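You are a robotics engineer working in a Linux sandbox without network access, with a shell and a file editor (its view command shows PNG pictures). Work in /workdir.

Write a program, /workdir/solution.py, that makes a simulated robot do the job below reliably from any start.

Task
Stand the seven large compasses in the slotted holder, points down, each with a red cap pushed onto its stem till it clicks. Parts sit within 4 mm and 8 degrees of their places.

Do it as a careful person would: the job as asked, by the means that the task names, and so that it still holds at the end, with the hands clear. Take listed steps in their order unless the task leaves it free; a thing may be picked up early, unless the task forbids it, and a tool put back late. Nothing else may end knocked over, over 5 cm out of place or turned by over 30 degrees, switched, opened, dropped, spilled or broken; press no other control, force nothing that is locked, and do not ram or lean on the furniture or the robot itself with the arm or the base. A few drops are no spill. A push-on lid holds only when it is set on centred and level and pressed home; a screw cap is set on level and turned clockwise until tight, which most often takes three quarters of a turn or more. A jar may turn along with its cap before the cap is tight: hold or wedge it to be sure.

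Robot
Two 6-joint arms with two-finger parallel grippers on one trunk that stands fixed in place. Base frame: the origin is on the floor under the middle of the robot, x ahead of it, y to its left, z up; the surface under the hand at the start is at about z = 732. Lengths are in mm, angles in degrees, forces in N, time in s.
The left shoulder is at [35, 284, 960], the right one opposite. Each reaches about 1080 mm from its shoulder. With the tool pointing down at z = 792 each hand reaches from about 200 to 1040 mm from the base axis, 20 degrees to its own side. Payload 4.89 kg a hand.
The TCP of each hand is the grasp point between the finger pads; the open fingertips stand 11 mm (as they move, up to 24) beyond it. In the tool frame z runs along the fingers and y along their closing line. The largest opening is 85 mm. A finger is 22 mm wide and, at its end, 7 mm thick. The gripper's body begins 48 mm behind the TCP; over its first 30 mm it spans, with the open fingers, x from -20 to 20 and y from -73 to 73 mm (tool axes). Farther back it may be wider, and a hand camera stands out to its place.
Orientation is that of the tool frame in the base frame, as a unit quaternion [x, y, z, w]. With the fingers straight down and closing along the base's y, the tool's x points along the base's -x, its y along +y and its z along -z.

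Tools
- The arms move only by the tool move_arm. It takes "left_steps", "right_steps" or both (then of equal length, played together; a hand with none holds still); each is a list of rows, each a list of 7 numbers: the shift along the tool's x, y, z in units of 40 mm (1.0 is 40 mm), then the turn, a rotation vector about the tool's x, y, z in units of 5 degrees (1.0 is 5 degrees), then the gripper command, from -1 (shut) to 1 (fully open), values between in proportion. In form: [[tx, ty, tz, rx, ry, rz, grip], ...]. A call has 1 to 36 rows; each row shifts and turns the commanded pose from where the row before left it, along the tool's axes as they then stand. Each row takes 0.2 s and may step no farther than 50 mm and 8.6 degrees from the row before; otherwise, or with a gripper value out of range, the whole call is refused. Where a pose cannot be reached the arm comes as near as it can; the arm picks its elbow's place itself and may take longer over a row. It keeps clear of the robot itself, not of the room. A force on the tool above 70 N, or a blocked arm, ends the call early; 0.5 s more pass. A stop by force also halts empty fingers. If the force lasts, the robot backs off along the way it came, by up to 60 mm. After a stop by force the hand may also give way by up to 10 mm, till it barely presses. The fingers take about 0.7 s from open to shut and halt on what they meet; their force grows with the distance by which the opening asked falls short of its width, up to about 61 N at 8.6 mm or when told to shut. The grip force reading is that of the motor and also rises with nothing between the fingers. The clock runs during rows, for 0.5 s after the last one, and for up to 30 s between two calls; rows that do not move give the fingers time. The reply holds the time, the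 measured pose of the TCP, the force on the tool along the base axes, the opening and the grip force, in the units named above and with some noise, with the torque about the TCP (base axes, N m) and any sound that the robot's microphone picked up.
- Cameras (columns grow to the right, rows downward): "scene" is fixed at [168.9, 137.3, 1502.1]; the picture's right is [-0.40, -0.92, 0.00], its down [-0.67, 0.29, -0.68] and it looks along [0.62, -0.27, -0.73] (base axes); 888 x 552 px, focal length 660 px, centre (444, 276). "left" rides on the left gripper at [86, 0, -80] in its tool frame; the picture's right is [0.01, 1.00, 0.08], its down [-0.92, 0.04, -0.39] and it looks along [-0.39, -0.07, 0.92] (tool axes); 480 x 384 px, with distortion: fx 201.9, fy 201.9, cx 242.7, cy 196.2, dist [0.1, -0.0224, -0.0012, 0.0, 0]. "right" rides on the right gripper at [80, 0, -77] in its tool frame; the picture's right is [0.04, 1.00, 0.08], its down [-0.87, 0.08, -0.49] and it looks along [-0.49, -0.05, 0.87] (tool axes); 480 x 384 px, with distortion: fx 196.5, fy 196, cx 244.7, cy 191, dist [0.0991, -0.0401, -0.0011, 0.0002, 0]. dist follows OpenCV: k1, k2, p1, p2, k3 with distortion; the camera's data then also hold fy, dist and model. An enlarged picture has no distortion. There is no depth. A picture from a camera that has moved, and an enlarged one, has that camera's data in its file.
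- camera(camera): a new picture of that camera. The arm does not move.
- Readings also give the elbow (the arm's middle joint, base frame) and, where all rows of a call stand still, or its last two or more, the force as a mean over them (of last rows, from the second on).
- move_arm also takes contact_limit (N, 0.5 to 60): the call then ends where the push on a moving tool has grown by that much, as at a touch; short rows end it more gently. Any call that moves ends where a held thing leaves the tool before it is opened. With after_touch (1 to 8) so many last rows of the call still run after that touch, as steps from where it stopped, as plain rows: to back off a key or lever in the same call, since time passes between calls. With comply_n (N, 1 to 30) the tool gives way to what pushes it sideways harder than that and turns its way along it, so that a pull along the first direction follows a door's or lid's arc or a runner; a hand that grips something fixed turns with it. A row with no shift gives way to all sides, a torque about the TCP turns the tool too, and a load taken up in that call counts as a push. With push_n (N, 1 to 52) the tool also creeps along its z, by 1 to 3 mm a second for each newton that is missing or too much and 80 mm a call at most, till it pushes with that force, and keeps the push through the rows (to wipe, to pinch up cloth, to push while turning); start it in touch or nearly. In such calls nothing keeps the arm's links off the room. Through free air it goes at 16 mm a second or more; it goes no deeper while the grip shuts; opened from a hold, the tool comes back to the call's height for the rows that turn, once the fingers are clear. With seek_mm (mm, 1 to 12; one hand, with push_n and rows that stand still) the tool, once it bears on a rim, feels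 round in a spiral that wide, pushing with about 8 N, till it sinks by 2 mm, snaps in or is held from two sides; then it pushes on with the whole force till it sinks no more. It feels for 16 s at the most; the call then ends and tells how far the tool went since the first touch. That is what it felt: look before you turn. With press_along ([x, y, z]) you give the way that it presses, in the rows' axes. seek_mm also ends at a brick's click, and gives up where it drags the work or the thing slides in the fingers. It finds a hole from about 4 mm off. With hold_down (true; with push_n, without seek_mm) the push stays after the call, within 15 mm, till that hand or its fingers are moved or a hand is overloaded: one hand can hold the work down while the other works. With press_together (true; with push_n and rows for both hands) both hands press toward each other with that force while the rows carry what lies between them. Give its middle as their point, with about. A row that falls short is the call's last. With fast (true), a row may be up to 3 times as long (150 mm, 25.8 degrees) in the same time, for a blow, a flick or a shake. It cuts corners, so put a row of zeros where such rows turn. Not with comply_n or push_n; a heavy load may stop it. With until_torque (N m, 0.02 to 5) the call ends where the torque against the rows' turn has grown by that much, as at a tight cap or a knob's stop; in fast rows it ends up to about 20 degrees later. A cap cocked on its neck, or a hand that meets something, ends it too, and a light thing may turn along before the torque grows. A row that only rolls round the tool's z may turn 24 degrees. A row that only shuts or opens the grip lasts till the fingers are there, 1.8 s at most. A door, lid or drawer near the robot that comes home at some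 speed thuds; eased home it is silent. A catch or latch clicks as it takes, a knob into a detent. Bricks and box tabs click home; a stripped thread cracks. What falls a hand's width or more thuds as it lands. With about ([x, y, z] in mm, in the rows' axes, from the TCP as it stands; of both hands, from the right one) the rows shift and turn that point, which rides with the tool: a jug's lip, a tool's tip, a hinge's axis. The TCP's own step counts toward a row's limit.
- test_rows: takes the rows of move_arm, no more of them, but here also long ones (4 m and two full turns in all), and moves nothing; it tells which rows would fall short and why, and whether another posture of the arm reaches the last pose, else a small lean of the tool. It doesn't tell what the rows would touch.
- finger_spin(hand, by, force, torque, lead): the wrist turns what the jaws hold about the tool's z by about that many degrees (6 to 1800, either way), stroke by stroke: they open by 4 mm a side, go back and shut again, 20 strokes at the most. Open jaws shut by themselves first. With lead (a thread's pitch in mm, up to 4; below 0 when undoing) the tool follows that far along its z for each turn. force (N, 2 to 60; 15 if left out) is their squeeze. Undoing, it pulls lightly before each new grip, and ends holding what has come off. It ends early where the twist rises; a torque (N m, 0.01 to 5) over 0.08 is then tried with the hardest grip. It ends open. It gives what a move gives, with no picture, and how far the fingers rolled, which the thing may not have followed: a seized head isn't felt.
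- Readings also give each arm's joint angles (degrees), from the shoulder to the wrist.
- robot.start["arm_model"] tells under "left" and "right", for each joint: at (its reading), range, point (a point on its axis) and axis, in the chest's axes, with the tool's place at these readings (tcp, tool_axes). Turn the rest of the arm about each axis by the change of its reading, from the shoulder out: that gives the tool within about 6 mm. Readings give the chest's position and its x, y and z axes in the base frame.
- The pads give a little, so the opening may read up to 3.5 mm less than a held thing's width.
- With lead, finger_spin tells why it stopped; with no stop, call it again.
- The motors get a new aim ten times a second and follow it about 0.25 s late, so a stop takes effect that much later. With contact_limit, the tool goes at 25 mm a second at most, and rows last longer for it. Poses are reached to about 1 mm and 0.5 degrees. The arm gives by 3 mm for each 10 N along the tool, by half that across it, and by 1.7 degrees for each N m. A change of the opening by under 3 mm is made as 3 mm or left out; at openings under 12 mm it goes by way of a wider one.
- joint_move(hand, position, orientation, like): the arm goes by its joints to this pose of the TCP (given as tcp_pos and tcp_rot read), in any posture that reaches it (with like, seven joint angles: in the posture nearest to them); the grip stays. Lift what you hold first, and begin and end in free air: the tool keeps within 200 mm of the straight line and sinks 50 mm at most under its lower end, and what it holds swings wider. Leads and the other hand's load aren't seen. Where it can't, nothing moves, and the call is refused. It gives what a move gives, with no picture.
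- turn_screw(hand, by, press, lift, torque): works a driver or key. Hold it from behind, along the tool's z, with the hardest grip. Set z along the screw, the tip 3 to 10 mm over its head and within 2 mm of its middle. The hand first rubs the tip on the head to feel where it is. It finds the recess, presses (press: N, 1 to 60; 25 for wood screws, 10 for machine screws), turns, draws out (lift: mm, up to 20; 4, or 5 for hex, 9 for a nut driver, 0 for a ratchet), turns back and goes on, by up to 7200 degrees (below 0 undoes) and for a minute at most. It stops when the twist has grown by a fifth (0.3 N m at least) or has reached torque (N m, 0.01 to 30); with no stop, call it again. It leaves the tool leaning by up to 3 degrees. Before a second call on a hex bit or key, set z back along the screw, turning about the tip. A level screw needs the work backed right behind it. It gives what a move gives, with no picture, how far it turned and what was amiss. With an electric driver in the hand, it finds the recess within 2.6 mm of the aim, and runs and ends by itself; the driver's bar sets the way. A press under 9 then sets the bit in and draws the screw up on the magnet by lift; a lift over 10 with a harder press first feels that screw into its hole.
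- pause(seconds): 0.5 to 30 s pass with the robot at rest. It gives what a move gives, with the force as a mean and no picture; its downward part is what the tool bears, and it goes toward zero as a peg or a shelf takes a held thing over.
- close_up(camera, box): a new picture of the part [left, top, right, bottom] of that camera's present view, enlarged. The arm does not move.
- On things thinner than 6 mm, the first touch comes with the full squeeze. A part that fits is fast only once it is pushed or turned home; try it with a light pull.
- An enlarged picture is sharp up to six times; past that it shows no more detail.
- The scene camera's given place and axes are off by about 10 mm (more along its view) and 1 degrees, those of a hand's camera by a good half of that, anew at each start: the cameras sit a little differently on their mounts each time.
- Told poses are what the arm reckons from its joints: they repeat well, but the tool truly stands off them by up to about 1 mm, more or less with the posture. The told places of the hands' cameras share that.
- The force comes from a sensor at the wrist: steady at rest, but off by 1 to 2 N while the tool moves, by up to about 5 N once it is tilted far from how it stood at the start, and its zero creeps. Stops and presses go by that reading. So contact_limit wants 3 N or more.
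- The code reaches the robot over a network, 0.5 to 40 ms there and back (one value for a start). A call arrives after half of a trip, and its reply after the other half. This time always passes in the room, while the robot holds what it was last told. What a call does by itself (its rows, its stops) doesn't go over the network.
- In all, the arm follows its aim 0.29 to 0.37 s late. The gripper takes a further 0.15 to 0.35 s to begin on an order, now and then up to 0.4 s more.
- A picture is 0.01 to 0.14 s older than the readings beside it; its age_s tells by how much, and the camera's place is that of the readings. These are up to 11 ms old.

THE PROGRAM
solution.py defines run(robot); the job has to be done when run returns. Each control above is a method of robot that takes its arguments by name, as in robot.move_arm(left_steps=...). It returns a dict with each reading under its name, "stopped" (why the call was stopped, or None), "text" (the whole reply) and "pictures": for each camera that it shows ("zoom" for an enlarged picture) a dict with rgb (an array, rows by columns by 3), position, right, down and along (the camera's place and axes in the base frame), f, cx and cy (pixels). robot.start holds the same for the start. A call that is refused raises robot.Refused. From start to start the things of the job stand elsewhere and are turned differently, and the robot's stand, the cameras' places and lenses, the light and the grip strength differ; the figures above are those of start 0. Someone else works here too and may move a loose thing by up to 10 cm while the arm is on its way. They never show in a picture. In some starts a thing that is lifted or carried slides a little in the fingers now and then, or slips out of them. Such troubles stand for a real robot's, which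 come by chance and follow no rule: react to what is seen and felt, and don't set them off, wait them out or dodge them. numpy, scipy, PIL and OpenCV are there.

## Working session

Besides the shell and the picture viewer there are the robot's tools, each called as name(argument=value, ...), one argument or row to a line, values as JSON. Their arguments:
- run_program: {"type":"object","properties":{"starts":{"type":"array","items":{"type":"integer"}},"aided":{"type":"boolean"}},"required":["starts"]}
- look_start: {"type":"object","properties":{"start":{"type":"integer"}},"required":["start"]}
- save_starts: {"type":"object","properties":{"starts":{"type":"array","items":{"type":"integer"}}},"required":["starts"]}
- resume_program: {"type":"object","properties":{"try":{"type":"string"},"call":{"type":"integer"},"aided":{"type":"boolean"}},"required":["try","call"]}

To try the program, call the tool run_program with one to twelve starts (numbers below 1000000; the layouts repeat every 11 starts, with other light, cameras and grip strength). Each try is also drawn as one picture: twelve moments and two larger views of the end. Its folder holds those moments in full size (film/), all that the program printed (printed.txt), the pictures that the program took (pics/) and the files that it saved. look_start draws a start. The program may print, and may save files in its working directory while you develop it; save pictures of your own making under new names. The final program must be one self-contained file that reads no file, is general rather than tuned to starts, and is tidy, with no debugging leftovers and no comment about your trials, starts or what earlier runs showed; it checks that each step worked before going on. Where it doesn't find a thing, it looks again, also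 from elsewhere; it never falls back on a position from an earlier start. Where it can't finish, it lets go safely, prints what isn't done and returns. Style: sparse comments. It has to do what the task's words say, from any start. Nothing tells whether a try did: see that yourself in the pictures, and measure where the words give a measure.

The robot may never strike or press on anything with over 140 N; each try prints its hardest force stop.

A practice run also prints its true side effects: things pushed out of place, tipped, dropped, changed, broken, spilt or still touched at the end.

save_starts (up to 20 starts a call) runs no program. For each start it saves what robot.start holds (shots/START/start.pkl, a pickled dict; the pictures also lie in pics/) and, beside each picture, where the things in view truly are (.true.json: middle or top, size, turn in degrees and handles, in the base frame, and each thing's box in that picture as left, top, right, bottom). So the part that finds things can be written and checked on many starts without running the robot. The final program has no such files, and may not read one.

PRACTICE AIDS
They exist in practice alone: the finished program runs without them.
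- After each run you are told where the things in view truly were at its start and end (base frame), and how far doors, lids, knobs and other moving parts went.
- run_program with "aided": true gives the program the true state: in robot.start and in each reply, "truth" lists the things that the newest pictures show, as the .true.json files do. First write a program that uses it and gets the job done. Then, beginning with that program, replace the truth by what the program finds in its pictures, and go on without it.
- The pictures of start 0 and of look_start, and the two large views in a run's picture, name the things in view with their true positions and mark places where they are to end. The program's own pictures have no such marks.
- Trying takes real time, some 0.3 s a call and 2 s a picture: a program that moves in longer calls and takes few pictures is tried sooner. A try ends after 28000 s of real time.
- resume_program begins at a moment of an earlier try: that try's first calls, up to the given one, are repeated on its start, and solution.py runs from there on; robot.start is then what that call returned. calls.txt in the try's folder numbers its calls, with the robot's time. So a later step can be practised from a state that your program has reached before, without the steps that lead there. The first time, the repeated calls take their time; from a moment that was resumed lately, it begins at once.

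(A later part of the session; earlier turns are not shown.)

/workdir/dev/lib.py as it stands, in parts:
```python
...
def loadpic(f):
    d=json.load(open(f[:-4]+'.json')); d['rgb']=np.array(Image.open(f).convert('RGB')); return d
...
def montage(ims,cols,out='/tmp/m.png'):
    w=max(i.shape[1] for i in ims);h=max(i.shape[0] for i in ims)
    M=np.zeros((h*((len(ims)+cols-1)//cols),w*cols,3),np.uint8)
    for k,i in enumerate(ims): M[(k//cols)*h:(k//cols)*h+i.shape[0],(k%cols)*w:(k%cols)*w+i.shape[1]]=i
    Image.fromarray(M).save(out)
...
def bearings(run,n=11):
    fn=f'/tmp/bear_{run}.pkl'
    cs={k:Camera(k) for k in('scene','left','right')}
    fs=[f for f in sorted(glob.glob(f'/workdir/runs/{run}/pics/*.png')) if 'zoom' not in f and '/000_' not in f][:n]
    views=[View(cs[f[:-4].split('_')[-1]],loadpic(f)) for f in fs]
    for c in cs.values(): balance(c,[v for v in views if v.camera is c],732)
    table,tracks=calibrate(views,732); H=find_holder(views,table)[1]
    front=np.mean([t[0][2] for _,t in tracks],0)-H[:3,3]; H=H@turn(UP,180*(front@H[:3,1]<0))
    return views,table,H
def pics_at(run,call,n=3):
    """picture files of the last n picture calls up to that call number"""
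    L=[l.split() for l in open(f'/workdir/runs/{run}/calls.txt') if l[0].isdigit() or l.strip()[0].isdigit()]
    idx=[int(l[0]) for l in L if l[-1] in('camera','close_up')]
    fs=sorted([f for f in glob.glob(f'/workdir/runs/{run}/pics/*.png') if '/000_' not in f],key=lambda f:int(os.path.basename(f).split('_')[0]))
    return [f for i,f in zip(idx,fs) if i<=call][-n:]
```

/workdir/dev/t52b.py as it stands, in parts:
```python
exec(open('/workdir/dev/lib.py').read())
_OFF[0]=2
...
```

run_program(
  starts=[70,71,72,73,74,75,76,77,78,79,80,91],
)

```text
start 70: the program ran to its end; ended at 1501 s after 917 calls; force stops 0; side effects: none; picture: runs/046_start70/film.png
truly, at the start (base frame, mm): large compass middle [1023.0, -137.0, 756.0], turned -178.0 degrees; large compass middle [987.0, -117.0, 759.0], turned -2.0 degrees; large compass middle [951.0, -124.0, 759.0], turned 171.0 degrees; large compass middle [901.0, -115.0, 759.0], turned 179.0 degrees; large compass middle [851.0, -123.0, 759.0], turned 5.0 degrees; large compass middle [815.0, -114.0, 759.0], turned 180.0 degrees; large compass middle [768.0, -91.0, 759.0], turned -178.0 degrees; red cap middle [674.0, -36.0, 743.0], turned 9.0 degrees; red cap middle [613.0, -58.0, 743.0], turned -130.0 degrees; red cap middle [694.0, -91.0, 743.0], turned 1.0 degrees; red cap middle [527.0, -51.0, 743.0], turned 50.0 degrees; red cap middle [629.0, -257.0, 747.0], turned 122.0 degrees; red cap middle [531.0, -96.0, 743.0], turned 113.0 degrees; red cap middle [523.0, -344.0, 743.0], turned 127.0 degrees; leaflet middle [770.0, -456.0, 863.0], turned 179.0 degrees; pencil leg middle [763.0, -65.0, 759.0], turned to 0.0 degrees (shut 0.0, open 60.0)
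truly, at the end (base frame, mm): large compass middle [867.0, -294.0, 829.0], turned 180.0 degrees; large compass middle [778.0, -293.0, 829.0], turned 0.0 degrees; large compass middle [732.0, -293.0, 829.0], turned 179.0 degrees; large compass middle [597.0, -292.0, 829.0], turned 179.0 degrees; large compass middle [688.0, -292.0, 829.0], turned -1.0 degrees; large compass middle [823.0, -293.0, 829.0], turned 179.0 degrees; large compass middle [642.0, -291.0, 829.0], turned 180.0 degrees; red cap middle [688.0, -292.0, 900.0], turned 134.0 degrees; red cap middle [642.0, -291.0, 900.0], turned 66.0 degrees; red cap middle [778.0, -293.0, 900.0], turned 73.0 degrees; red cap middle [597.0, -292.0, 900.0], turned 112.0 degrees; red cap middle [867.0, -294.0, 900.0], turned 91.0 degrees; red cap middle [823.0, -293.0, 900.0], turned 30.0 degrees; red cap middle [732.0, -293.0, 900.0], turned 63.0 degrees; pencil leg middle [593.0, -292.0, 802.0], turned to 0.1 degrees (shut 0.0, open 60.0); pencil leg middle [637.0, -291.0, 802.0], turned to 0.0 degrees (shut 0.0, open 60.0)
truly, parts that move: pencil leg turns from 0 (shut) to 60 (open) degrees: 0 at the start, 0 to 0.1 on the way, 0 at the end; pencil leg turns from 0 (shut) to 60 (open) degrees: 0 at the start, 0 to 0 on the way, 0 at the end; pencil leg turns from 0 (shut) to 60 (open) degrees: 0 at the start, 0 to 0 on the way, 0 at the end; pencil leg turns from 0 (shut) to 60 (open) degrees: 0 at the start, 0 to 0 on the way, -0 at the end; pencil leg turns from 0 (shut) to 60 (open) degrees: 0 at the start, 0 to 0 on the way, -0 at the end; pencil leg turns from 0 (shut) to 60 (open) degrees: 0 at the start, 0 to 0 on the way, 0 at the end; pencil leg turns from 0 (shut) to 60 (open) degrees: 0 at the start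, 0 to 0 on the way, 0 at the end; pencil leg turns from 0 (shut) to 60 (open) degrees: 0 at the start, 0 to 0 on the way, 0 at the end
Done: seven compasses stand in the holder, each with its cap clicked on.

start 71: the program ran to its end; ended at 1399 s after 804 calls; force stops 0; side effects: none; picture: runs/046_start71/film.png
truly, at the start (base frame, mm): large compass middle [1061.0, -200.0, 750.0], turned -176.0 degrees; large compass middle [1026.0, -202.0, 750.0], turned -6.0 degrees; large compass middle [981.0, -199.0, 750.0], turned 176.0 degrees; large compass middle [937.0, -202.0, 750.0], turned -176.0 degrees; large compass middle [900.0, -205.0, 750.0], turned -6.0 degrees; large compass middle [850.0, -188.0, 750.0], turned 176.0 degrees; large compass middle [807.0, -184.0, 750.0], turned 174.0 degrees; red cap middle [534.0, -180.0, 741.0], turned -180.0 degrees; red cap middle [529.0, -295.0, 735.0], turned -21.0 degrees; red cap middle [516.0, -234.0, 741.0], turned 126.0 degrees; red cap middle [515.0, -345.0, 735.0], turned 81.0 degrees; red cap middle [412.0, -154.0, 735.0], turned 49.0 degrees; red cap middle [435.0, -264.0, 735.0], turned 131.0 degrees; red cap middle [718.0, -265.0, 735.0], turned -97.0 degrees; leaflet middle [610.0, -542.0, 868.0], turned -173.0 degrees; peg board middle [574.0, -202.0, 736.0], turned -168.0 degrees
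truly, at the end (base frame, mm): large compass middle [830.0, -349.0, 821.0], turned -179.0 degrees; large compass middle [873.0, -348.0, 821.0], turned 1.0 degrees; large compass middle [738.0, -350.0, 821.0], turned -179.0 degrees; large compass middle [695.0, -350.0, 821.0], turned -179.0 degrees; large compass middle [783.0, -350.0, 821.0], turned 0.0 degrees; large compass middle [649.0, -351.0, 821.0], turned -179.0 degrees; large compass middle [605.0, -352.0, 821.0], turned -179.0 degrees; red cap middle [738.0, -350.0, 891.0], turned 105.0 degrees; red cap middle [873.0, -348.0, 891.0], turned 113.0 degrees; red cap middle [605.0, -352.0, 891.0], turned 158.0 degrees; red cap middle [695.0, -350.0, 891.0], turned 91.0 degrees; red cap middle [649.0, -351.0, 891.0], turned 92.0 degrees; red cap middle [783.0, -350.0, 891.0], turned 86.0 degrees; red cap middle [830.0, -349.0, 891.0], turned 96.0 degrees; pencil leg middle [600.0, -352.0, 794.0], turned to 0.0 degrees (shut 0.0, open 60.0); pencil leg middle [644.0, -351.0, 794.0], turned to 0.0 degrees (shut 0.0, open 60.0)
truly, parts that move: pencil leg turns from 0 (shut) to 60 (open) degrees: -0 at the start, -0 to 0.1 on the way, -0 at the end; pencil leg turns from 0 (shut) to 60 (open) degrees: -0 at the start, -0 to -0 on the way, -0 at the end; pencil leg turns from 0 (shut) to 60 (open) degrees: -0 at the start, -0 to -0 on the way, 0 at the end; pencil leg turns from 0 (shut) to 60 (open) degrees: 0 at the start, 0 to 0 on the way, 0 at the end; pencil leg turns from 0 (shut) to 60 (open) degrees: -0 at the start, -0 to -0 on the way, -0 at the end; pencil leg turns from 0 (shut) to 60 (open) degrees: -0 at the start, -0 to -0 on the way, 0 at the end; pencil leg turns from 0 (shut) to 60 (open)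 degrees: -0 at the start, -0 to -0 on the way, 0 at the end; pencil leg turns from 0 (shut) to 60 (open) degrees: 0 at the start, 0 to 0 on the way, 0 at the end
Done: seven compasses stand in the holder, each with its cap clicked on.

start 72: the program ran to its end; ended at 1486 s after 869 calls; force stops 0; side effects: none; picture: runs/046_start72/film.png
truly, at the start (base frame, mm): large compass middle [1023.0, -168.0, 758.0], turned 175.0 degrees; large compass middle [976.0, -160.0, 758.0], turned 2.0 degrees; large compass middle [918.0, -126.0, 758.0], turned 179.0 degrees; large compass middle [879.0, -148.0, 758.0], turned -176.0 degrees; large compass middle [842.0, -149.0, 758.0], turned -12.0 degrees; large compass middle [801.0, -138.0, 758.0], turned 170.0 degrees; large compass middle [764.0, -124.0, 758.0], turned 171.0 degrees; red cap middle [666.0, -5.0, 743.0], turned 93.0 degrees; red cap middle [567.0, -111.0, 749.0], turned 143.0 degrees; red cap middle [425.0, -252.0, 743.0], turned -115.0 degrees; red cap middle [600.0, -31.0, 743.0], turned -31.0 degrees; red cap middle [620.0, -229.0, 743.0], turned 18.0 degrees; red cap middle [694.0, -210.0, 743.0], turned 170.0 degrees; red cap middle [600.0, 68.0, 743.0], turned 2.0 degrees; leaflet middle [641.0, -451.0, 867.0], turned 176.0 degrees; peg board middle [580.0, -138.0, 744.0], turned 177.0 degrees
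truly, at the end (base frame, mm): large compass middle [849.0, -281.0, 829.0], turned 179.0 degrees; large compass middle [712.0, -280.0, 829.0], turned 0.0 degrees; large compass middle [578.0, -279.0, 829.0], turned 179.0 degrees; large compass middle [759.0, -281.0, 829.0], turned 179.0 degrees; large compass middle [802.0, -281.0, 829.0], turned 0.0 degrees; large compass middle [668.0, -280.0, 829.0], turned 180.0 degrees; large compass middle [622.0, -279.0, 829.0], turned 180.0 degrees; red cap middle [578.0, -279.0, 899.0], turned 67.0 degrees; red cap middle [759.0, -281.0, 899.0], turned 70.0 degrees; red cap middle [712.0, -280.0, 899.0], turned 101.0 degrees; red cap middle [622.0, -279.0, 899.0], turned 72.0 degrees; red cap middle [849.0, -281.0, 899.0], turned -23.0 degrees; red cap middle [802.0, -281.0, 899.0], turned 68.0 degrees; red cap middle [668.0, -280.0, 899.0], turned 71.0 degrees; pencil leg middle [574.0, -279.0, 802.0], turned to -0.0 degrees (shut 0.0, open 60.0); pencil leg middle [618.0, -279.0, 802.0], turned to -0.0 degrees (shut 0.0, open 60.0)
truly, parts that move: pencil leg turns from 0 (shut) to 60 (open) degrees: 0 at the start, 0 to 0 on the way, 0 at the end; pencil leg turns from 0 (shut) to 60 (open) degrees: 0 at the start, 0 to 0 on the way, 0 at the end; pencil leg turns from 0 (shut) to 60 (open) degrees: 0 at the start, 0 to 0 on the way, 0 at the end; pencil leg turns from 0 (shut) to 60 (open) degrees: -0 at the start, -0 to -0 on the way, 0 at the end; pencil leg turns from 0 (shut) to 60 (open) degrees: 0 at the start, 0 to 0 on the way, 0 at the end; pencil leg turns from 0 (shut) to 60 (open) degrees: -0 at the start, -0 to -0 on the way, -0 at the end; pencil leg turns from 0 (shut) to 60 (open) degrees: 0 at the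 start, 0 to 0 on the way, 0 at the end; pencil leg turns from 0 (shut) to 60 (open) degrees: -0 at the start, -0 to -0 on the way, -0 at the end
Done: seven compasses stand in the holder, each with its cap clicked on.

start 73: the program ran to its end; ended at 1518 s after 915 calls; force stops 0; side effects: none; picture: runs/046_start73/film.png
truly, at the start (base frame, mm): large compass middle [1048.0, -235.0, 752.0], turned 155.0 degrees; large compass middle [1012.0, -212.0, 752.0], turned -22.0 degrees; large compass middle [971.0, -190.0, 752.0], turned 160.0 degrees; large compass middle [929.0, -181.0, 752.0], turned 159.0 degrees; large compass middle [886.0, -178.0, 752.0], turned -15.0 degrees; large compass middle [855.0, -147.0, 752.0], turned 147.0 degrees; large compass middle [809.0, -148.0, 752.0], turned 148.0 degrees; red cap middle [676.0, -248.0, 743.0], turned 170.0 degrees; red cap middle [445.0, -132.0, 737.0], turned -71.0 degrees; red cap middle [618.0, -118.0, 737.0], turned -13.0 degrees; red cap middle [612.0, -162.0, 737.0], turned 20.0 degrees; red cap middle [717.0, -191.0, 737.0], turned 120.0 degrees; red cap middle [712.0, -59.0, 737.0], turned 20.0 degrees; red cap middle [538.0, -290.0, 743.0], turned 155.0 degrees; leaflet middle [801.0, -538.0, 864.0], turned -179.0 degrees; peg board middle [599.0, -245.0, 738.0], turned -155.0 degrees
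truly, at the end (base frame, mm): large compass middle [740.0, -359.0, 822.0], turned -176.0 degrees; large compass middle [874.0, -351.0, 822.0], turned 3.0 degrees; large compass middle [784.0, -356.0, 822.0], turned -177.0 degrees; large compass middle [693.0, -361.0, 822.0], turned -176.0 degrees; large compass middle [828.0, -353.0, 822.0], turned 3.0 degrees; large compass middle [650.0, -364.0, 822.0], turned -176.0 degrees; large compass middle [918.0, -348.0, 822.0], turned -177.0 degrees; red cap middle [650.0, -364.0, 893.0], turned 82.0 degrees; red cap middle [828.0, -353.0, 893.0], turned 82.0 degrees; red cap middle [784.0, -356.0, 893.0], turned 98.0 degrees; red cap middle [918.0, -348.0, 893.0], turned 93.0 degrees; red cap middle [874.0, -351.0, 893.0], turned 112.0 degrees; red cap middle [740.0, -359.0, 893.0], turned 115.0 degrees; red cap middle [693.0, -361.0, 893.0], turned 114.0 degrees; pencil leg middle [646.0, -364.0, 796.0], turned to 0.0 degrees (shut 0.0, open 60.0); pencil leg middle [689.0, -362.0, 796.0], turned to -0.0 degrees (shut 0.0, open 60.0)
truly, parts that move: pencil leg turns from 0 (shut) to 60 (open) degrees: 0 at the start, 0 to 0.1 on the way, 0.1 at the end; pencil leg turns from 0 (shut) to 60 (open) degrees: 0 at the start, 0 to 0 on the way, 0 at the end; pencil leg turns from 0 (shut) to 60 (open) degrees: 0 at the start, 0 to 0 on the way, 0 at the end; pencil leg turns from 0 (shut) to 60 (open) degrees: 0 at the start, 0 to 0 on the way, 0 at the end; pencil leg turns from 0 (shut) to 60 (open) degrees: 0 at the start, 0 to 0 on the way, 0 at the end; pencil leg turns from 0 (shut) to 60 (open) degrees: 0 at the start, 0 to 0 on the way, 0 at the end; pencil leg turns from 0 (shut) to 60 (open) degrees: 0 at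 the start, 0 to 0 on the way, 0 at the end; pencil leg turns from 0 (shut) to 60 (open) degrees: 0 at the start, 0 to 0 on the way, 0 at the end
Done: seven compasses stand in the holder, each with its cap clicked on.

start 74: the program ran to its end; ended at 1526 s after 929 calls; force stops 0; side effects: none; picture: runs/046_start74/film.png
truly, at the start (base frame, mm): large compass middle [773.0, 225.0, 742.0], turned -96.0 degrees; large compass middle [743.0, 173.0, 742.0], turned 89.0 degrees; large compass middle [724.0, 141.0, 742.0], turned -97.0 degrees; large compass middle [737.0, 102.0, 742.0], turned -102.0 degrees; large compass middle [748.0, 47.0, 742.0], turned 87.0 degrees; large compass middle [726.0, -4.0, 742.0], turned -106.0 degrees; large compass middle [734.0, -52.0, 742.0], turned -99.0 degrees; red cap middle [903.0, -245.0, 726.0], turned -117.0 degrees; red cap middle [813.0, -245.0, 731.0], turned -143.0 degrees; red cap middle [869.0, -127.0, 726.0], turned -73.0 degrees; red cap middle [654.0, -293.0, 726.0], turned -102.0 degrees; red cap middle [701.0, -346.0, 726.0], turned 45.0 degrees; red cap middle [718.0, -87.0, 726.0], turned 172.0 degrees; red cap middle [795.0, -132.0, 731.0], turned 172.0 degrees; pencil leg middle [746.0, 224.0, 742.0], turned to -0.0 degrees (shut 0.0, open 60.0); pencil leg middle [717.0, 178.0, 742.0], turned to 0.0 degrees (shut 0.0, open 60.0)
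truly, at the end (base frame, mm): large compass middle [951.0, -79.0, 812.0], turned -92.0 degrees; large compass middle [950.0, -124.0, 812.0], turned 88.0 degrees; large compass middle [956.0, 55.0, 812.0], turned -92.0 degrees; large compass middle [953.0, -34.0, 812.0], turned -92.0 degrees; large compass middle [954.0, 10.0, 812.0], turned 88.0 degrees; large compass middle [948.0, -169.0, 812.0], turned -92.0 degrees; large compass middle [957.0, 101.0, 812.0], turned -92.0 degrees; red cap middle [950.0, -124.0, 882.0], turned -160.0 degrees; red cap middle [956.0, 55.0, 882.0], turned -136.0 degrees; red cap middle [957.0, 101.0, 882.0], turned -171.0 degrees; red cap middle [953.0, -34.0, 882.0], turned 136.0 degrees; red cap middle [951.0, -79.0, 882.0], turned -160.0 degrees; red cap middle [954.0, 10.0, 882.0], turned -175.0 degrees; red cap middle [948.0, -169.0, 882.0], turned -138.0 degrees
truly, parts that move: pencil leg turns from 0 (shut) to 60 (open) degrees: -0 at the start, -0 to -0 on the way, 0 at the end; pencil leg turns from 0 (shut) to 60 (open) degrees: 0 at the start, 0 to 0 on the way, 0 at the end; pencil leg turns from 0 (shut) to 60 (open) degrees: -0 at the start, -0 to -0 on the way, 0 at the end; pencil leg turns from 0 (shut) to 60 (open) degrees: -0 at the start, -0 to -0 on the way, 0 at the end; pencil leg turns from 0 (shut) to 60 (open) degrees: 0 at the start, 0 to 0 on the way, 0 at the end; pencil leg turns from 0 (shut) to 60 (open) degrees: -0 at the start, -0 to -0 on the way, -0 at the end; pencil leg turns from 0 (shut) to 60 (open) degrees: 0 at the start, 0 to 0 on the way, 0 at the end; pencil leg turns from 0 (shut) to 60 (open) degrees: 0 at the start, 0 to 0 on the way, 0 at the end
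Done: seven compasses stand in the holder, each with its cap clicked on.

start 75: the program ran to its end; ended at 1425 s after 837 calls; force stops 0; side effects: none; picture: runs/046_start75/film.png
truly, at the start (base frame, mm): large compass middle [1014.0, -180.0, 754.0], turned 148.0 degrees; large compass middle [983.0, -169.0, 754.0], turned -42.0 degrees; large compass middle [929.0, -146.0, 754.0], turned 151.0 degrees; large compass middle [907.0, -123.0, 754.0], turned 141.0 degrees; large compass middle [855.0, -104.0, 754.0], turned -27.0 degrees; large compass middle [816.0, -75.0, 754.0], turned 146.0 degrees; large compass middle [775.0, -61.0, 754.0], turned 145.0 degrees; red cap middle [476.0, 58.0, 738.0], turned -86.0 degrees; red cap middle [573.0, -23.0, 738.0], turned 24.0 degrees; red cap middle [613.0, 94.0, 738.0], turned 57.0 degrees; red cap middle [534.0, -190.0, 738.0], turned 155.0 degrees; red cap middle [413.0, -205.0, 738.0], turned 111.0 degrees; red cap middle [505.0, 28.0, 738.0], turned 110.0 degrees; red cap middle [828.0, 33.0, 738.0], turned 148.0 degrees; leaflet middle [646.0, -423.0, 867.0], turned -175.0 degrees; peg board middle [558.0, -108.0, 739.0], turned -180.0 degrees
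truly, at the end (base frame, mm): large compass middle [753.0, -260.0, 824.0], turned -179.0 degrees; large compass middle [662.0, -260.0, 824.0], turned 0.0 degrees; large compass middle [843.0, -260.0, 824.0], turned -180.0 degrees; large compass middle [707.0, -260.0, 824.0], turned -180.0 degrees; large compass middle [798.0, -260.0, 824.0], turned 0.0 degrees; large compass middle [617.0, -260.0, 824.0], turned 180.0 degrees; large compass middle [572.0, -261.0, 824.0], turned -180.0 degrees; red cap middle [707.0, -260.0, 894.0], turned 70.0 degrees; red cap middle [753.0, -260.0, 894.0], turned 78.0 degrees; red cap middle [798.0, -260.0, 894.0], turned 91.0 degrees; red cap middle [843.0, -260.0, 894.0], turned 115.0 degrees; red cap middle [617.0, -260.0, 894.0], turned 67.0 degrees; red cap middle [572.0, -261.0, 894.0], turned 163.0 degrees; red cap middle [662.0, -260.0, 894.0], turned 67.0 degrees; pencil leg middle [568.0, -261.0, 797.0], turned to -0.0 degrees (shut 0.0, open 60.0); pencil leg middle [613.0, -260.0, 797.0], turned to 0.0 degrees (shut 0.0, open 60.0)
truly, parts that move: pencil leg turns from 0 (shut) to 60 (open) degrees: 0 at the start, 0 to 0 on the way, 0 at the end; pencil leg turns from 0 (shut) to 60 (open) degrees: 0 at the start, 0 to 0 on the way, 0 at the end; pencil leg turns from 0 (shut) to 60 (open) degrees: 0 at the start, 0 to 0 on the way, -0 at the end; pencil leg turns from 0 (shut) to 60 (open) degrees: 0 at the start, 0 to 0 on the way, 0 at the end; pencil leg turns from 0 (shut) to 60 (open) degrees: 0 at the start, 0 to 0 on the way, 0 at the end; pencil leg turns from 0 (shut) to 60 (open) degrees: 0 at the start, 0 to 0 on the way, 0 at the end; pencil leg turns from 0 (shut) to 60 (open) degrees: 0 at the start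, 0 to 0 on the way, 0 at the end; pencil leg turns from 0 (shut) to 60 (open) degrees: -0 at the start, -0 to -0 on the way, -0 at the end
Done: seven compasses stand in the holder, each with its cap clicked on.

start 76: the program ran to its end; ended at 1249 s after 693 calls; force stops 0; side effects: none; picture: runs/046_start76/film.png
truly, at the start (base frame, mm): large compass middle [980.0, -40.0, 753.0], turned -171.0 degrees; large compass middle [942.0, -56.0, 752.0], turned 0.0 degrees; large compass middle [903.0, -66.0, 752.0], turned 173.0 degrees; large compass middle [858.0, -58.0, 752.0], turned -179.0 degrees; large compass middle [809.0, -66.0, 752.0], turned 6.0 degrees; large compass middle [773.0, -51.0, 753.0], turned -176.0 degrees; large compass middle [715.0, -73.0, 752.0], turned 172.0 degrees; red cap middle [627.0, -186.0, 736.0], turned 17.0 degrees; red cap middle [710.0, -198.0, 736.0], turned 178.0 degrees; red cap middle [444.0, -35.0, 736.0], turned 152.0 degrees; red cap middle [541.0, -54.0, 742.0], turned -98.0 degrees; red cap middle [435.0, -168.0, 736.0], turned 67.0 degrees; red cap middle [659.0, 29.0, 736.0], turned -104.0 degrees; red cap middle [467.0, -281.0, 736.0], turned 64.0 degrees; leaflet middle [840.0, -440.0, 858.0], turned 172.0 degrees; pencil leg middle [714.0, -46.0, 753.0], turned to -0.0 degrees (shut 0.0, open 60.0)
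truly, at the end (base frame, mm): large compass middle [842.0, -263.0, 822.0], turned -180.0 degrees; large compass middle [572.0, -264.0, 822.0], turned 1.0 degrees; large compass middle [707.0, -263.0, 822.0], turned -179.0 degrees; large compass middle [752.0, -263.0, 822.0], turned -179.0 degrees; large compass middle [617.0, -264.0, 822.0], turned 1.0 degrees; large compass middle [662.0, -264.0, 822.0], turned -179.0 degrees; large compass middle [798.0, -262.0, 822.0], turned -179.0 degrees; red cap middle [752.0, -263.0, 893.0], turned 80.0 degrees; red cap middle [842.0, -263.0, 893.0], turned 68.0 degrees; red cap middle [662.0, -264.0, 893.0], turned 65.0 degrees; red cap middle [572.0, -264.0, 893.0], turned 87.0 degrees; red cap middle [617.0, -264.0, 893.0], turned 68.0 degrees; red cap middle [707.0, -263.0, 893.0], turned 79.0 degrees; red cap middle [798.0, -262.0, 893.0], turned 113.0 degrees; pencil leg middle [576.0, -264.0, 795.0], turned to 0.0 degrees (shut 0.0, open 60.0); pencil leg middle [621.0, -264.0, 795.0], turned to 0.1 degrees (shut 0.0, open 60.0)
truly, parts that move: pencil leg turns from 0 (shut) to 60 (open) degrees: -0 at the start, -0 to -0 on the way, 0 at the end; pencil leg turns from 0 (shut) to 60 (open) degrees: 0 at the start, 0 to 0 on the way, 0 at the end; pencil leg turns from 0 (shut) to 60 (open) degrees: -0 at the start, -0 to -0 on the way, -0 at the end; pencil leg turns from 0 (shut) to 60 (open) degrees: -0 at the start, -0 to -0 on the way, 0 at the end; pencil leg turns from 0 (shut) to 60 (open) degrees: 0 at the start, 0 to 0 on the way, 0 at the end; pencil leg turns from 0 (shut) to 60 (open) degrees: -0 at the start, -0 to -0 on the way, -0 at the end; pencil leg turns from 0 (shut) to 60 (open) degrees: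 0 at the start, 0 to 0 on the way, 0 at the end; pencil leg turns from 0 (shut) to 60 (open) degrees: -0 at the start, -0 to -0 on the way, -0 at the end
Done: seven compasses stand in the holder, each with its cap clicked on.

start 77: the program ran to its end; ended at 1054 s after 589 calls; force stops 0; side effects: none; picture: runs/046_start77/film.png
truly, at the start (base frame, mm): large compass middle [988.0, -45.0, 750.0], turned 174.0 degrees; large compass middle [948.0, -63.0, 750.0], turned -7.0 degrees; large compass middle [888.0, -60.0, 750.0], turned -171.0 degrees; large compass middle [851.0, -52.0, 750.0], turned 178.0 degrees; large compass middle [818.0, -49.0, 750.0], turned -11.0 degrees; large compass middle [773.0, -36.0, 750.0], turned 172.0 degrees; large compass middle [726.0, -48.0, 750.0], turned 177.0 degrees; red cap middle [659.0, -26.0, 736.0], turned 152.0 degrees; red cap middle [776.0, -215.0, 736.0], turned 75.0 degrees; red cap middle [449.0, -103.0, 736.0], turned -83.0 degrees; red cap middle [575.0, -223.0, 736.0], turned 111.0 degrees; red cap middle [755.0, -254.0, 742.0], turned -48.0 degrees; red cap middle [513.0, -122.0, 742.0], turned 51.0 degrees; red cap middle [431.0, -282.0, 736.0], turned 93.0 degrees; peg board middle [579.0, -106.0, 737.0], turned 167.0 degrees; pencil leg middle [723.0, -21.0, 750.0], turned to -0.0 degrees (shut 0.0, open 60.0)
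truly, at the end (base frame, mm): large compass middle [594.0, -283.0, 822.0], turned -179.0 degrees; large compass middle [864.0, -279.0, 822.0], turned 1.0 degrees; large compass middle [819.0, -279.0, 822.0], turned -179.0 degrees; large compass middle [685.0, -282.0, 822.0], turned -179.0 degrees; large compass middle [774.0, -280.0, 822.0], turned 1.0 degrees; large compass middle [639.0, -283.0, 822.0], turned -179.0 degrees; large compass middle [728.0, -281.0, 822.0], turned -178.0 degrees; red cap middle [728.0, -281.0, 893.0], turned 69.0 degrees; red cap middle [685.0, -282.0, 893.0], turned 68.0 degrees; red cap middle [819.0, -279.0, 893.0], turned 103.0 degrees; red cap middle [639.0, -283.0, 893.0], turned 68.0 degrees; red cap middle [774.0, -280.0, 893.0], turned 110.0 degrees; red cap middle [864.0, -279.0, 893.0], turned 70.0 degrees; red cap middle [594.0, -283.0, 893.0], turned 68.0 degrees; pencil leg middle [590.0, -283.0, 795.0], turned to 0.0 degrees (shut 0.0, open 60.0); pencil leg middle [634.0, -283.0, 795.0], turned to -0.0 degrees (shut 0.0, open 60.0)
truly, parts that move: pencil leg turns from 0 (shut) to 60 (open) degrees: -0 at the start, -0 to -0 on the way, 0 at the end; pencil leg turns from 0 (shut) to 60 (open) degrees: -0 at the start, -0 to -0 on the way, 0 at the end; pencil leg turns from 0 (shut) to 60 (open) degrees: 0 at the start, 0 to 0 on the way, 0 at the end; pencil leg turns from 0 (shut) to 60 (open) degrees: -0 at the start, -0 to -0 on the way, -0 at the end; pencil leg turns from 0 (shut) to 60 (open) degrees: -0 at the start, -0 to -0 on the way, 0 at the end; pencil leg turns from 0 (shut) to 60 (open) degrees: 0 at the start, 0 to 0 on the way, 0 at the end; pencil leg turns from 0 (shut) to 60 (open) degrees: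 0 at the start, 0 to 0 on the way, 0 at the end; pencil leg turns from 0 (shut) to 60 (open) degrees: 0 at the start, 0 to 0 on the way, 0 at the end
Done: seven compasses stand in the holder, each with its cap clicked on.

start 78: the program ran to its end; ended at 1178 s after 687 calls; force stops 0; side effects: none; picture: runs/046_start78/film.png
truly, at the start (base frame, mm): large compass middle [727.0, 326.0, 740.0], turned -79.0 degrees; large compass middle [740.0, 264.0, 740.0], turned 99.0 degrees; large compass middle [727.0, 225.0, 740.0], turned -85.0 degrees; large compass middle [727.0, 187.0, 740.0], turned -99.0 degrees; large compass middle [728.0, 148.0, 740.0], turned 77.0 degrees; large compass middle [695.0, 100.0, 740.0], turned -86.0 degrees; large compass middle [724.0, 58.0, 740.0], turned -98.0 degrees; red cap middle [664.0, -271.0, 725.0], turned 81.0 degrees; red cap middle [790.0, -314.0, 725.0], turned -69.0 degrees; red cap middle [669.0, -156.0, 725.0], turned -34.0 degrees; red cap middle [828.0, -76.0, 725.0], turned 54.0 degrees; red cap middle [773.0, -242.0, 731.0], turned 44.0 degrees; red cap middle [752.0, -17.0, 725.0], turned -117.0 degrees; red cap middle [690.0, -117.0, 731.0], turned 90.0 degrees; peg board middle [751.0, -175.0, 726.0], turned -74.0 degrees; pencil leg middle [701.0, 218.0, 740.0], turned to 0.0 degrees (shut 0.0, open 60.0)
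truly, at the end (base frame, mm): large compass middle [902.0, 35.0, 811.0], turned -92.0 degrees; large compass middle [905.0, 126.0, 811.0], turned 88.0 degrees; large compass middle [903.0, 80.0, 811.0], turned -91.0 degrees; large compass middle [895.0, -144.0, 811.0], turned -92.0 degrees; large compass middle [900.0, -8.0, 811.0], turned 88.0 degrees; large compass middle [899.0, -54.0, 811.0], turned -91.0 degrees; large compass middle [897.0, -100.0, 811.0], turned -92.0 degrees; red cap middle [897.0, -100.0, 881.0], turned -158.0 degrees; red cap middle [902.0, 35.0, 881.0], turned -158.0 degrees; red cap middle [899.0, -54.0, 881.0], turned -158.0 degrees; red cap middle [905.0, 126.0, 881.0], turned -175.0 degrees; red cap middle [903.0, 80.0, 881.0], turned -161.0 degrees; red cap middle [900.0, -8.0, 881.0], turned -159.0 degrees; red cap middle [895.0, -144.0, 881.0], turned -179.0 degrees
truly, parts that move: pencil leg turns from 0 (shut) to 60 (open) degrees: 0 at the start, 0 to 0.1 on the way, 0 at the end; pencil leg turns from 0 (shut) to 60 (open) degrees: 0 at the start, 0 to 0 on the way, 0 at the end; pencil leg turns from 0 (shut) to 60 (open) degrees: 0 at the start, 0 to 0 on the way, 0 at the end; pencil leg turns from 0 (shut) to 60 (open) degrees: 0 at the start, 0 to 0 on the way, 0 at the end; pencil leg turns from 0 (shut) to 60 (open) degrees: 0 at the start, 0 to 0 on the way, 0 at the end; pencil leg turns from 0 (shut) to 60 (open) degrees: 0 at the start, 0 to 0 on the way, 0 at the end; pencil leg turns from 0 (shut) to 60 (open) degrees: 0 at the start, 0 to 0 on the way, 0 at the end; pencil leg turns from 0 (shut) to 60 (open) degrees: 0 at the start, 0 to 0 on the way, 0 at the end
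Done: seven compasses stand in the holder, each with its cap clicked on.

start 79: the program ran to its end; ended at 1617 s after 930 calls; force stops 0; side effects: none; picture: runs/046_start79/film.png
truly, at the start (base frame, mm): large compass middle [1015.0, -58.0, 757.0], turned 175.0 degrees; large compass middle [984.0, -39.0, 757.0], turned -17.0 degrees; large compass middle [935.0, -41.0, 757.0], turned 164.0 degrees; large compass middle [899.0, -28.0, 757.0], turned 167.0 degrees; large compass middle [867.0, -9.0, 757.0], turned -20.0 degrees; large compass middle [827.0, 4.0, 757.0], turned 163.0 degrees; large compass middle [788.0, 17.0, 757.0], turned 161.0 degrees; red cap middle [617.0, -82.0, 741.0], turned 130.0 degrees; red cap middle [511.0, -251.0, 741.0], turned -8.0 degrees; red cap middle [701.0, -153.0, 741.0], turned 75.0 degrees; red cap middle [523.0, -20.0, 741.0], turned -27.0 degrees; red cap middle [699.0, -122.0, 741.0], turned 131.0 degrees; red cap middle [590.0, -132.0, 741.0], turned 97.0 degrees; red cap middle [650.0, -119.0, 741.0], turned -58.0 degrees; peg board middle [641.0, 38.0, 742.0], turned 21.0 degrees; leaflet middle [865.0, -353.0, 876.0], turned -180.0 degrees
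truly, at the end (base frame, mm): large compass middle [754.0, -191.0, 827.0], turned -173.0 degrees; large compass middle [888.0, -177.0, 827.0], turned 6.0 degrees; large compass middle [844.0, -181.0, 827.0], turned -174.0 degrees; large compass middle [800.0, -186.0, 827.0], turned -173.0 degrees; large compass middle [709.0, -196.0, 827.0], turned 6.0 degrees; large compass middle [666.0, -201.0, 827.0], turned -174.0 degrees; large compass middle [621.0, -205.0, 827.0], turned -173.0 degrees; red cap middle [709.0, -196.0, 897.0], turned 72.0 degrees; red cap middle [754.0, -191.0, 897.0], turned 108.0 degrees; red cap middle [888.0, -177.0, 897.0], turned 75.0 degrees; red cap middle [800.0, -186.0, 897.0], turned 100.0 degrees; red cap middle [621.0, -205.0, 897.0], turned -172.0 degrees; red cap middle [666.0, -201.0, 897.0], turned 65.0 degrees; red cap middle [844.0, -181.0, 897.0], turned 75.0 degrees; pencil leg middle [616.0, -206.0, 800.0], turned to -0.0 degrees (shut 0.0, open 60.0); pencil leg middle [661.0, -202.0, 800.0], turned to 0.0 degrees (shut 0.0, open 60.0)
truly, parts that move: pencil leg turns from 0 (shut) to 60 (open) degrees: -0 at the start, -0 to -0 on the way, 0 at the end; pencil leg turns from 0 (shut) to 60 (open) degrees: -0 at the start, -0 to -0 on the way, -0 at the end; pencil leg turns from 0 (shut) to 60 (open) degrees: -0 at the start, -0 to -0 on the way, 0 at the end; pencil leg turns from 0 (shut) to 60 (open) degrees: 0 at the start, 0 to 0 on the way, 0 at the end; pencil leg turns from 0 (shut) to 60 (open) degrees: 0 at the start, 0 to 0 on the way, 0 at the end; pencil leg turns from 0 (shut) to 60 (open) degrees: 0 at the start, 0 to 0 on the way, 0 at the end; pencil leg turns from 0 (shut) to 60 (open) degrees: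 0 at the start, 0 to 0 on the way, 0 at the end; pencil leg turns from 0 (shut) to 60 (open) degrees: 0 at the start, 0 to 0 on the way, 0 at the end
Done: seven compasses stand in the holder, each with its cap clicked on.

start 80: the program ran to its end; ended at 1398 s after 761 calls; force stops 0; side effects: none; picture: runs/046_start80/film.png
truly, at the start (base frame, mm): large compass middle [1068.0, -266.0, 759.0], turned 162.0 degrees; large compass middle [1014.0, -238.0, 758.0], turned -5.0 degrees; large compass middle [974.0, -253.0, 759.0], turned 172.0 degrees; large compass middle [936.0, -248.0, 759.0], turned 164.0 degrees; large compass middle [887.0, -227.0, 759.0], turned -7.0 degrees; large compass middle [836.0, -214.0, 758.0], turned 172.0 degrees; large compass middle [793.0, -217.0, 759.0], turned 168.0 degrees; red cap middle [698.0, -248.0, 744.0], turned 145.0 degrees; red cap middle [541.0, -365.0, 744.0], turned 1.0 degrees; red cap middle [617.0, -300.0, 750.0], turned -177.0 degrees; red cap middle [699.0, -144.0, 744.0], turned 105.0 degrees; red cap middle [859.0, -369.0, 744.0], turned -70.0 degrees; red cap middle [633.0, -125.0, 744.0], turned 43.0 degrees; red cap middle [560.0, -246.0, 750.0], turned 30.0 degrees; leaflet middle [848.0, -610.0, 882.0], turned 176.0 degrees; peg board middle [563.0, -273.0, 745.0], turned 172.0 degrees
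truly, at the end (base frame, mm): large compass middle [832.0, -427.0, 830.0], turned -178.0 degrees; large compass middle [741.0, -430.0, 830.0], turned 2.0 degrees; large compass middle [696.0, -431.0, 830.0], turned -179.0 degrees; large compass middle [876.0, -426.0, 830.0], turned -179.0 degrees; large compass middle [652.0, -432.0, 830.0], turned 1.0 degrees; large compass middle [606.0, -433.0, 830.0], turned -178.0 degrees; large compass middle [787.0, -429.0, 830.0], turned -179.0 degrees; red cap middle [787.0, -429.0, 900.0], turned 68.0 degrees; red cap middle [832.0, -427.0, 900.0], turned 149.0 degrees; red cap middle [652.0, -432.0, 900.0], turned 113.0 degrees; red cap middle [606.0, -433.0, 900.0], turned 137.0 degrees; red cap middle [876.0, -426.0, 900.0], turned 147.0 degrees; red cap middle [741.0, -430.0, 900.0], turned 68.0 degrees; red cap middle [696.0, -431.0, 900.0], turned 41.0 degrees; pencil leg middle [602.0, -434.0, 803.0], turned to 0.0 degrees (shut 0.0, open 60.0); peg board middle [561.0, -271.0, 745.0], turned 172.0 degrees
truly, parts that move: pencil leg turns from 0 (shut) to 60 (open) degrees: 0 at the start, 0 to 0 on the way, 0 at the end; pencil leg turns from 0 (shut) to 60 (open) degrees: 0 at the start, 0 to 0 on the way, 0 at the end; pencil leg turns from 0 (shut) to 60 (open) degrees: 0 at the start, 0 to 0 on the way, 0 at the end; pencil leg turns from 0 (shut) to 60 (open) degrees: -0 at the start, -0 to -0 on the way, 0 at the end; pencil leg turns from 0 (shut) to 60 (open) degrees: 0 at the start, 0 to 0 on the way, 0 at the end; pencil leg turns from 0 (shut) to 60 (open) degrees: 0 at the start, 0 to 0 on the way, 0 at the end; pencil leg turns from 0 (shut) to 60 (open) degrees: -0 at the start, -0 to -0 on the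 way, -0 at the end; pencil leg turns from 0 (shut) to 60 (open) degrees: -0 at the start, -0 to -0 on the way, -0 at the end
Done: seven compasses stand in the holder, each with its cap clicked on.

start 91: the program ran to its end; ended at 1542 s after 876 calls; force stops 0; side effects: none; picture: runs/046_start91/film.png
truly, at the start (base frame, mm): large compass middle [1067.0, -266.0, 759.0], turned 162.0 degrees; large compass middle [1014.0, -238.0, 758.0], turned -5.0 degrees; large compass middle [974.0, -254.0, 759.0], turned 172.0 degrees; large compass middle [936.0, -248.0, 759.0], turned 164.0 degrees; large compass middle [887.0, -227.0, 759.0], turned -7.0 degrees; large compass middle [836.0, -214.0, 758.0], turned 172.0 degrees; large compass middle [792.0, -217.0, 759.0], turned 168.0 degrees; red cap middle [698.0, -248.0, 744.0], turned 145.0 degrees; red cap middle [541.0, -366.0, 744.0], turned 1.0 degrees; red cap middle [616.0, -300.0, 750.0], turned -177.0 degrees; red cap middle [699.0, -144.0, 744.0], turned 105.0 degrees; red cap middle [862.0, -380.0, 744.0], turned 111.0 degrees; red cap middle [633.0, -126.0, 744.0], turned 43.0 degrees; red cap middle [559.0, -246.0, 750.0], turned 30.0 degrees; peg board middle [562.0, -274.0, 745.0], turned 172.0 degrees; leaflet middle [847.0, -611.0, 882.0], turned 176.0 degrees
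truly, at the end (base frame, mm): large compass middle [832.0, -427.0, 830.0], turned -178.0 degrees; large compass middle [786.0, -430.0, 830.0], turned 1.0 degrees; large compass middle [742.0, -430.0, 830.0], turned -179.0 degrees; large compass middle [877.0, -427.0, 830.0], turned -178.0 degrees; large compass middle [697.0, -431.0, 830.0], turned 1.0 degrees; large compass middle [650.0, -433.0, 830.0], turned -178.0 degrees; large compass middle [607.0, -434.0, 830.0], turned -178.0 degrees; red cap middle [697.0, -431.0, 900.0], turned 50.0 degrees; red cap middle [832.0, -427.0, 900.0], turned -2.0 degrees; red cap middle [650.0, -433.0, 900.0], turned 77.0 degrees; red cap middle [607.0, -434.0, 900.0], turned 142.0 degrees; red cap middle [877.0, -427.0, 900.0], turned 55.0 degrees; red cap middle [786.0, -430.0, 900.0], turned 68.0 degrees; red cap middle [742.0, -430.0, 900.0], turned 77.0 degrees; pencil leg middle [603.0, -434.0, 803.0], turned to 0.0 degrees (shut 0.0, open 60.0); peg board middle [560.0, -267.0, 745.0], turned 175.0 degrees
truly, parts that move: pencil leg turns from 0 (shut) to 60 (open) degrees: 0 at the start, 0 to 0.2 on the way, 0 at the end; pencil leg turns from 0 (shut) to 60 (open) degrees: 0 at the start, 0 to 0 on the way, 0 at the end; pencil leg turns from 0 (shut) to 60 (open) degrees: 0 at the start, 0 to 0 on the way, 0 at the end; pencil leg turns from 0 (shut) to 60 (open) degrees: 0 at the start, 0 to 0 on the way, -0 at the end; pencil leg turns from 0 (shut) to 60 (open) degrees: 0 at the start, 0 to 0 on the way, 0 at the end; pencil leg turns from 0 (shut) to 60 (open) degrees: 0 at the start, 0 to 0 on the way, 0 at the end; pencil leg turns from 0 (shut) to 60 (open) degrees: 0 at the start, 0 to 0 on the way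, 0 at the end; pencil leg turns from 0 (shut) to 60 (open) degrees: -0 at the start, -0 to -0 on the way, -0 at the end
Done: seven compasses stand in the holder, each with its cap clicked on.
```

```bash
cd /workdir && cmp solution.py runs/046_start91/solution.py && echo same; grep -n -E "open\(|pickle|truth|imread|\.save\(|imwrite" solution.py; grep -c "print(" solution.py; for d in runs/046_*; do echo "$(basename $d) wide=$(grep -c ' camera$' $d/calls.txt) rounds_at=$(awk '$NF=="camera"{ if ($2-last>40 || !n++) printf "%d(c%d) ", $2,$1; last=$2}' $d/calls.txt)"; done
```

```text
same
2
046_start70 wide=44 rounds_at=8(c5) 211(c142) 423(c300) 1178(c736) 
046_start71 wide=11 rounds_at=9(c5) 
046_start72 wide=20 rounds_at=8(c5) 903(c512) 
046_start73 wide=20 rounds_at=9(c5) 165(c120) 
046_start74 wide=33 rounds_at=7(c5) 496(c294) 722(c443) 
046_start75 wide=22 rounds_at=8(c5) 1121(c666) 
046_start76 wide=11 rounds_at=7(c5) 
046_start77 wide=11 rounds_at=7(c5) 
046_start78 wide=22 rounds_at=6(c5) 766(c462) 
046_start79 wide=21 rounds_at=7(c5) 1092(c646) 
046_start80 wide=22 rounds_at=8(c5) 185(c124) 
046_start91 wide=19 rounds_at=9(c5) 114(c97) 
```

View /workdir/runs/046_start91/film.png

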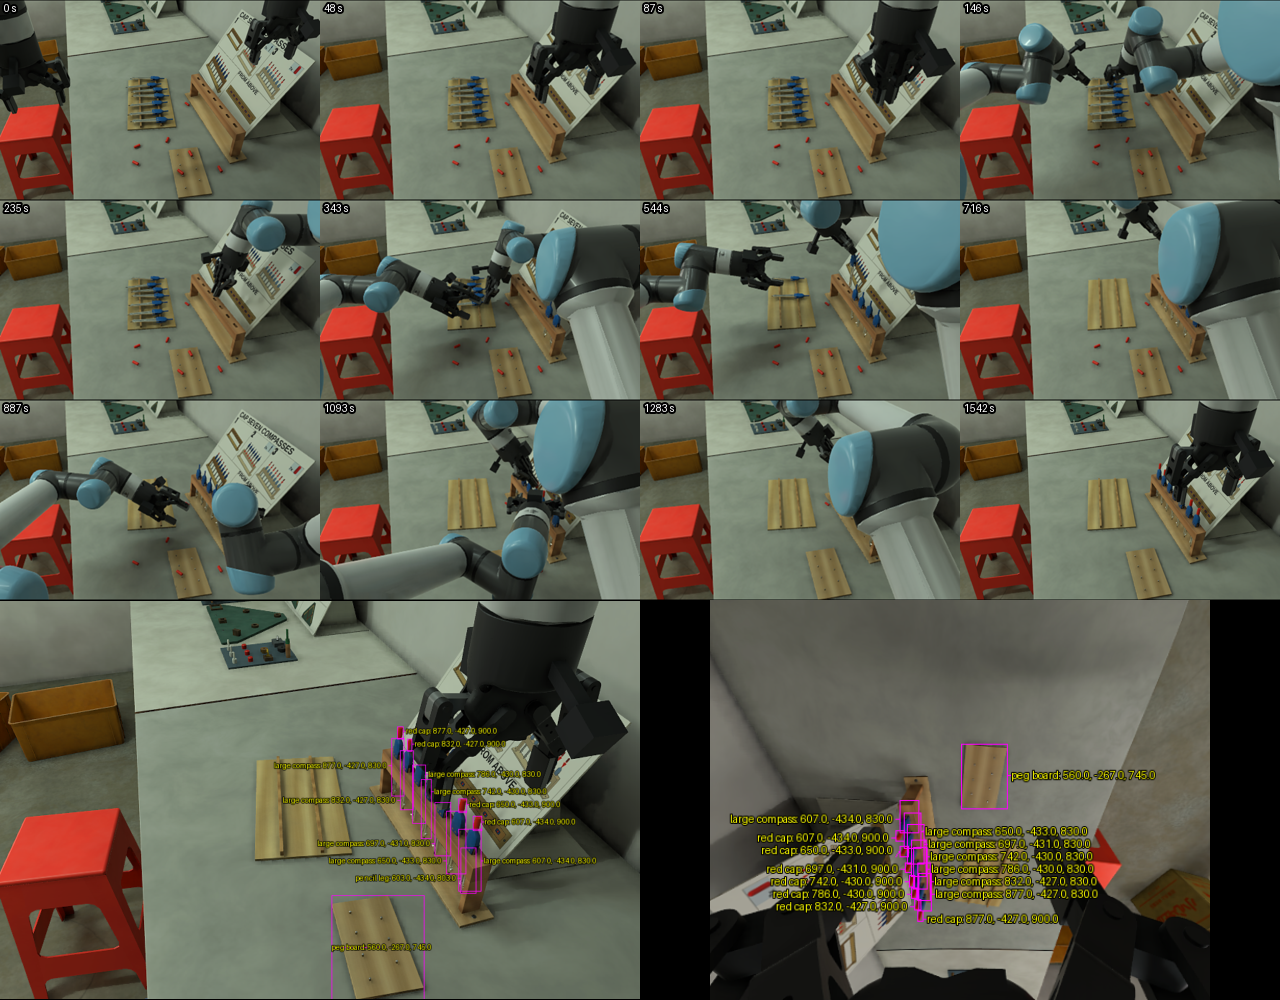

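```bash
cd /workdir && cat > /tmp/t.py <<'E'
exec(open('/workdir/dev/lib.py').read())
ims=[]
for s,c0 in ((70,142),(70,300),(70,736),(72,512),(73,120),(74,294),(74,443),(75,666),(78,462),(79,646),(80,124),(91,97)):
    run=f'/workdir/runs/046_start{s}'
    L=[l.split() for l in open(run+'/calls.txt')]; L=[l for l in L if l and l[0].isdigit()]
    calls=[int(l[0]) for l in L if l[-1] in('camera','close_up')]
    fs=dict(zip(calls,sorted([f for f in glob.glob(run+'/pics/*.png') if '/000_' not in f],key=lambda f:int(os.path.basename(f).split('_')[0]))))
    G=[]
    for c in calls:
        if c>=c0: break
        if G and G[-1][-1]==c-1: G[-1].append(c)
        else: G.append([c])
    for c in [c for g in G[:-7] for c in g][-4:]:
        im=cv2.resize(loadpic(fs[c])['rgb'],(220,176),interpolation=cv2.INTER_AREA).copy(); cv2.putText(im,'%d c%d'%(s,c),(2,12),0,0.45,(255,255,0)); ims.append(im)
montage(ims,8)
E
python /tmp/t.py
```

```text
(no output)
```

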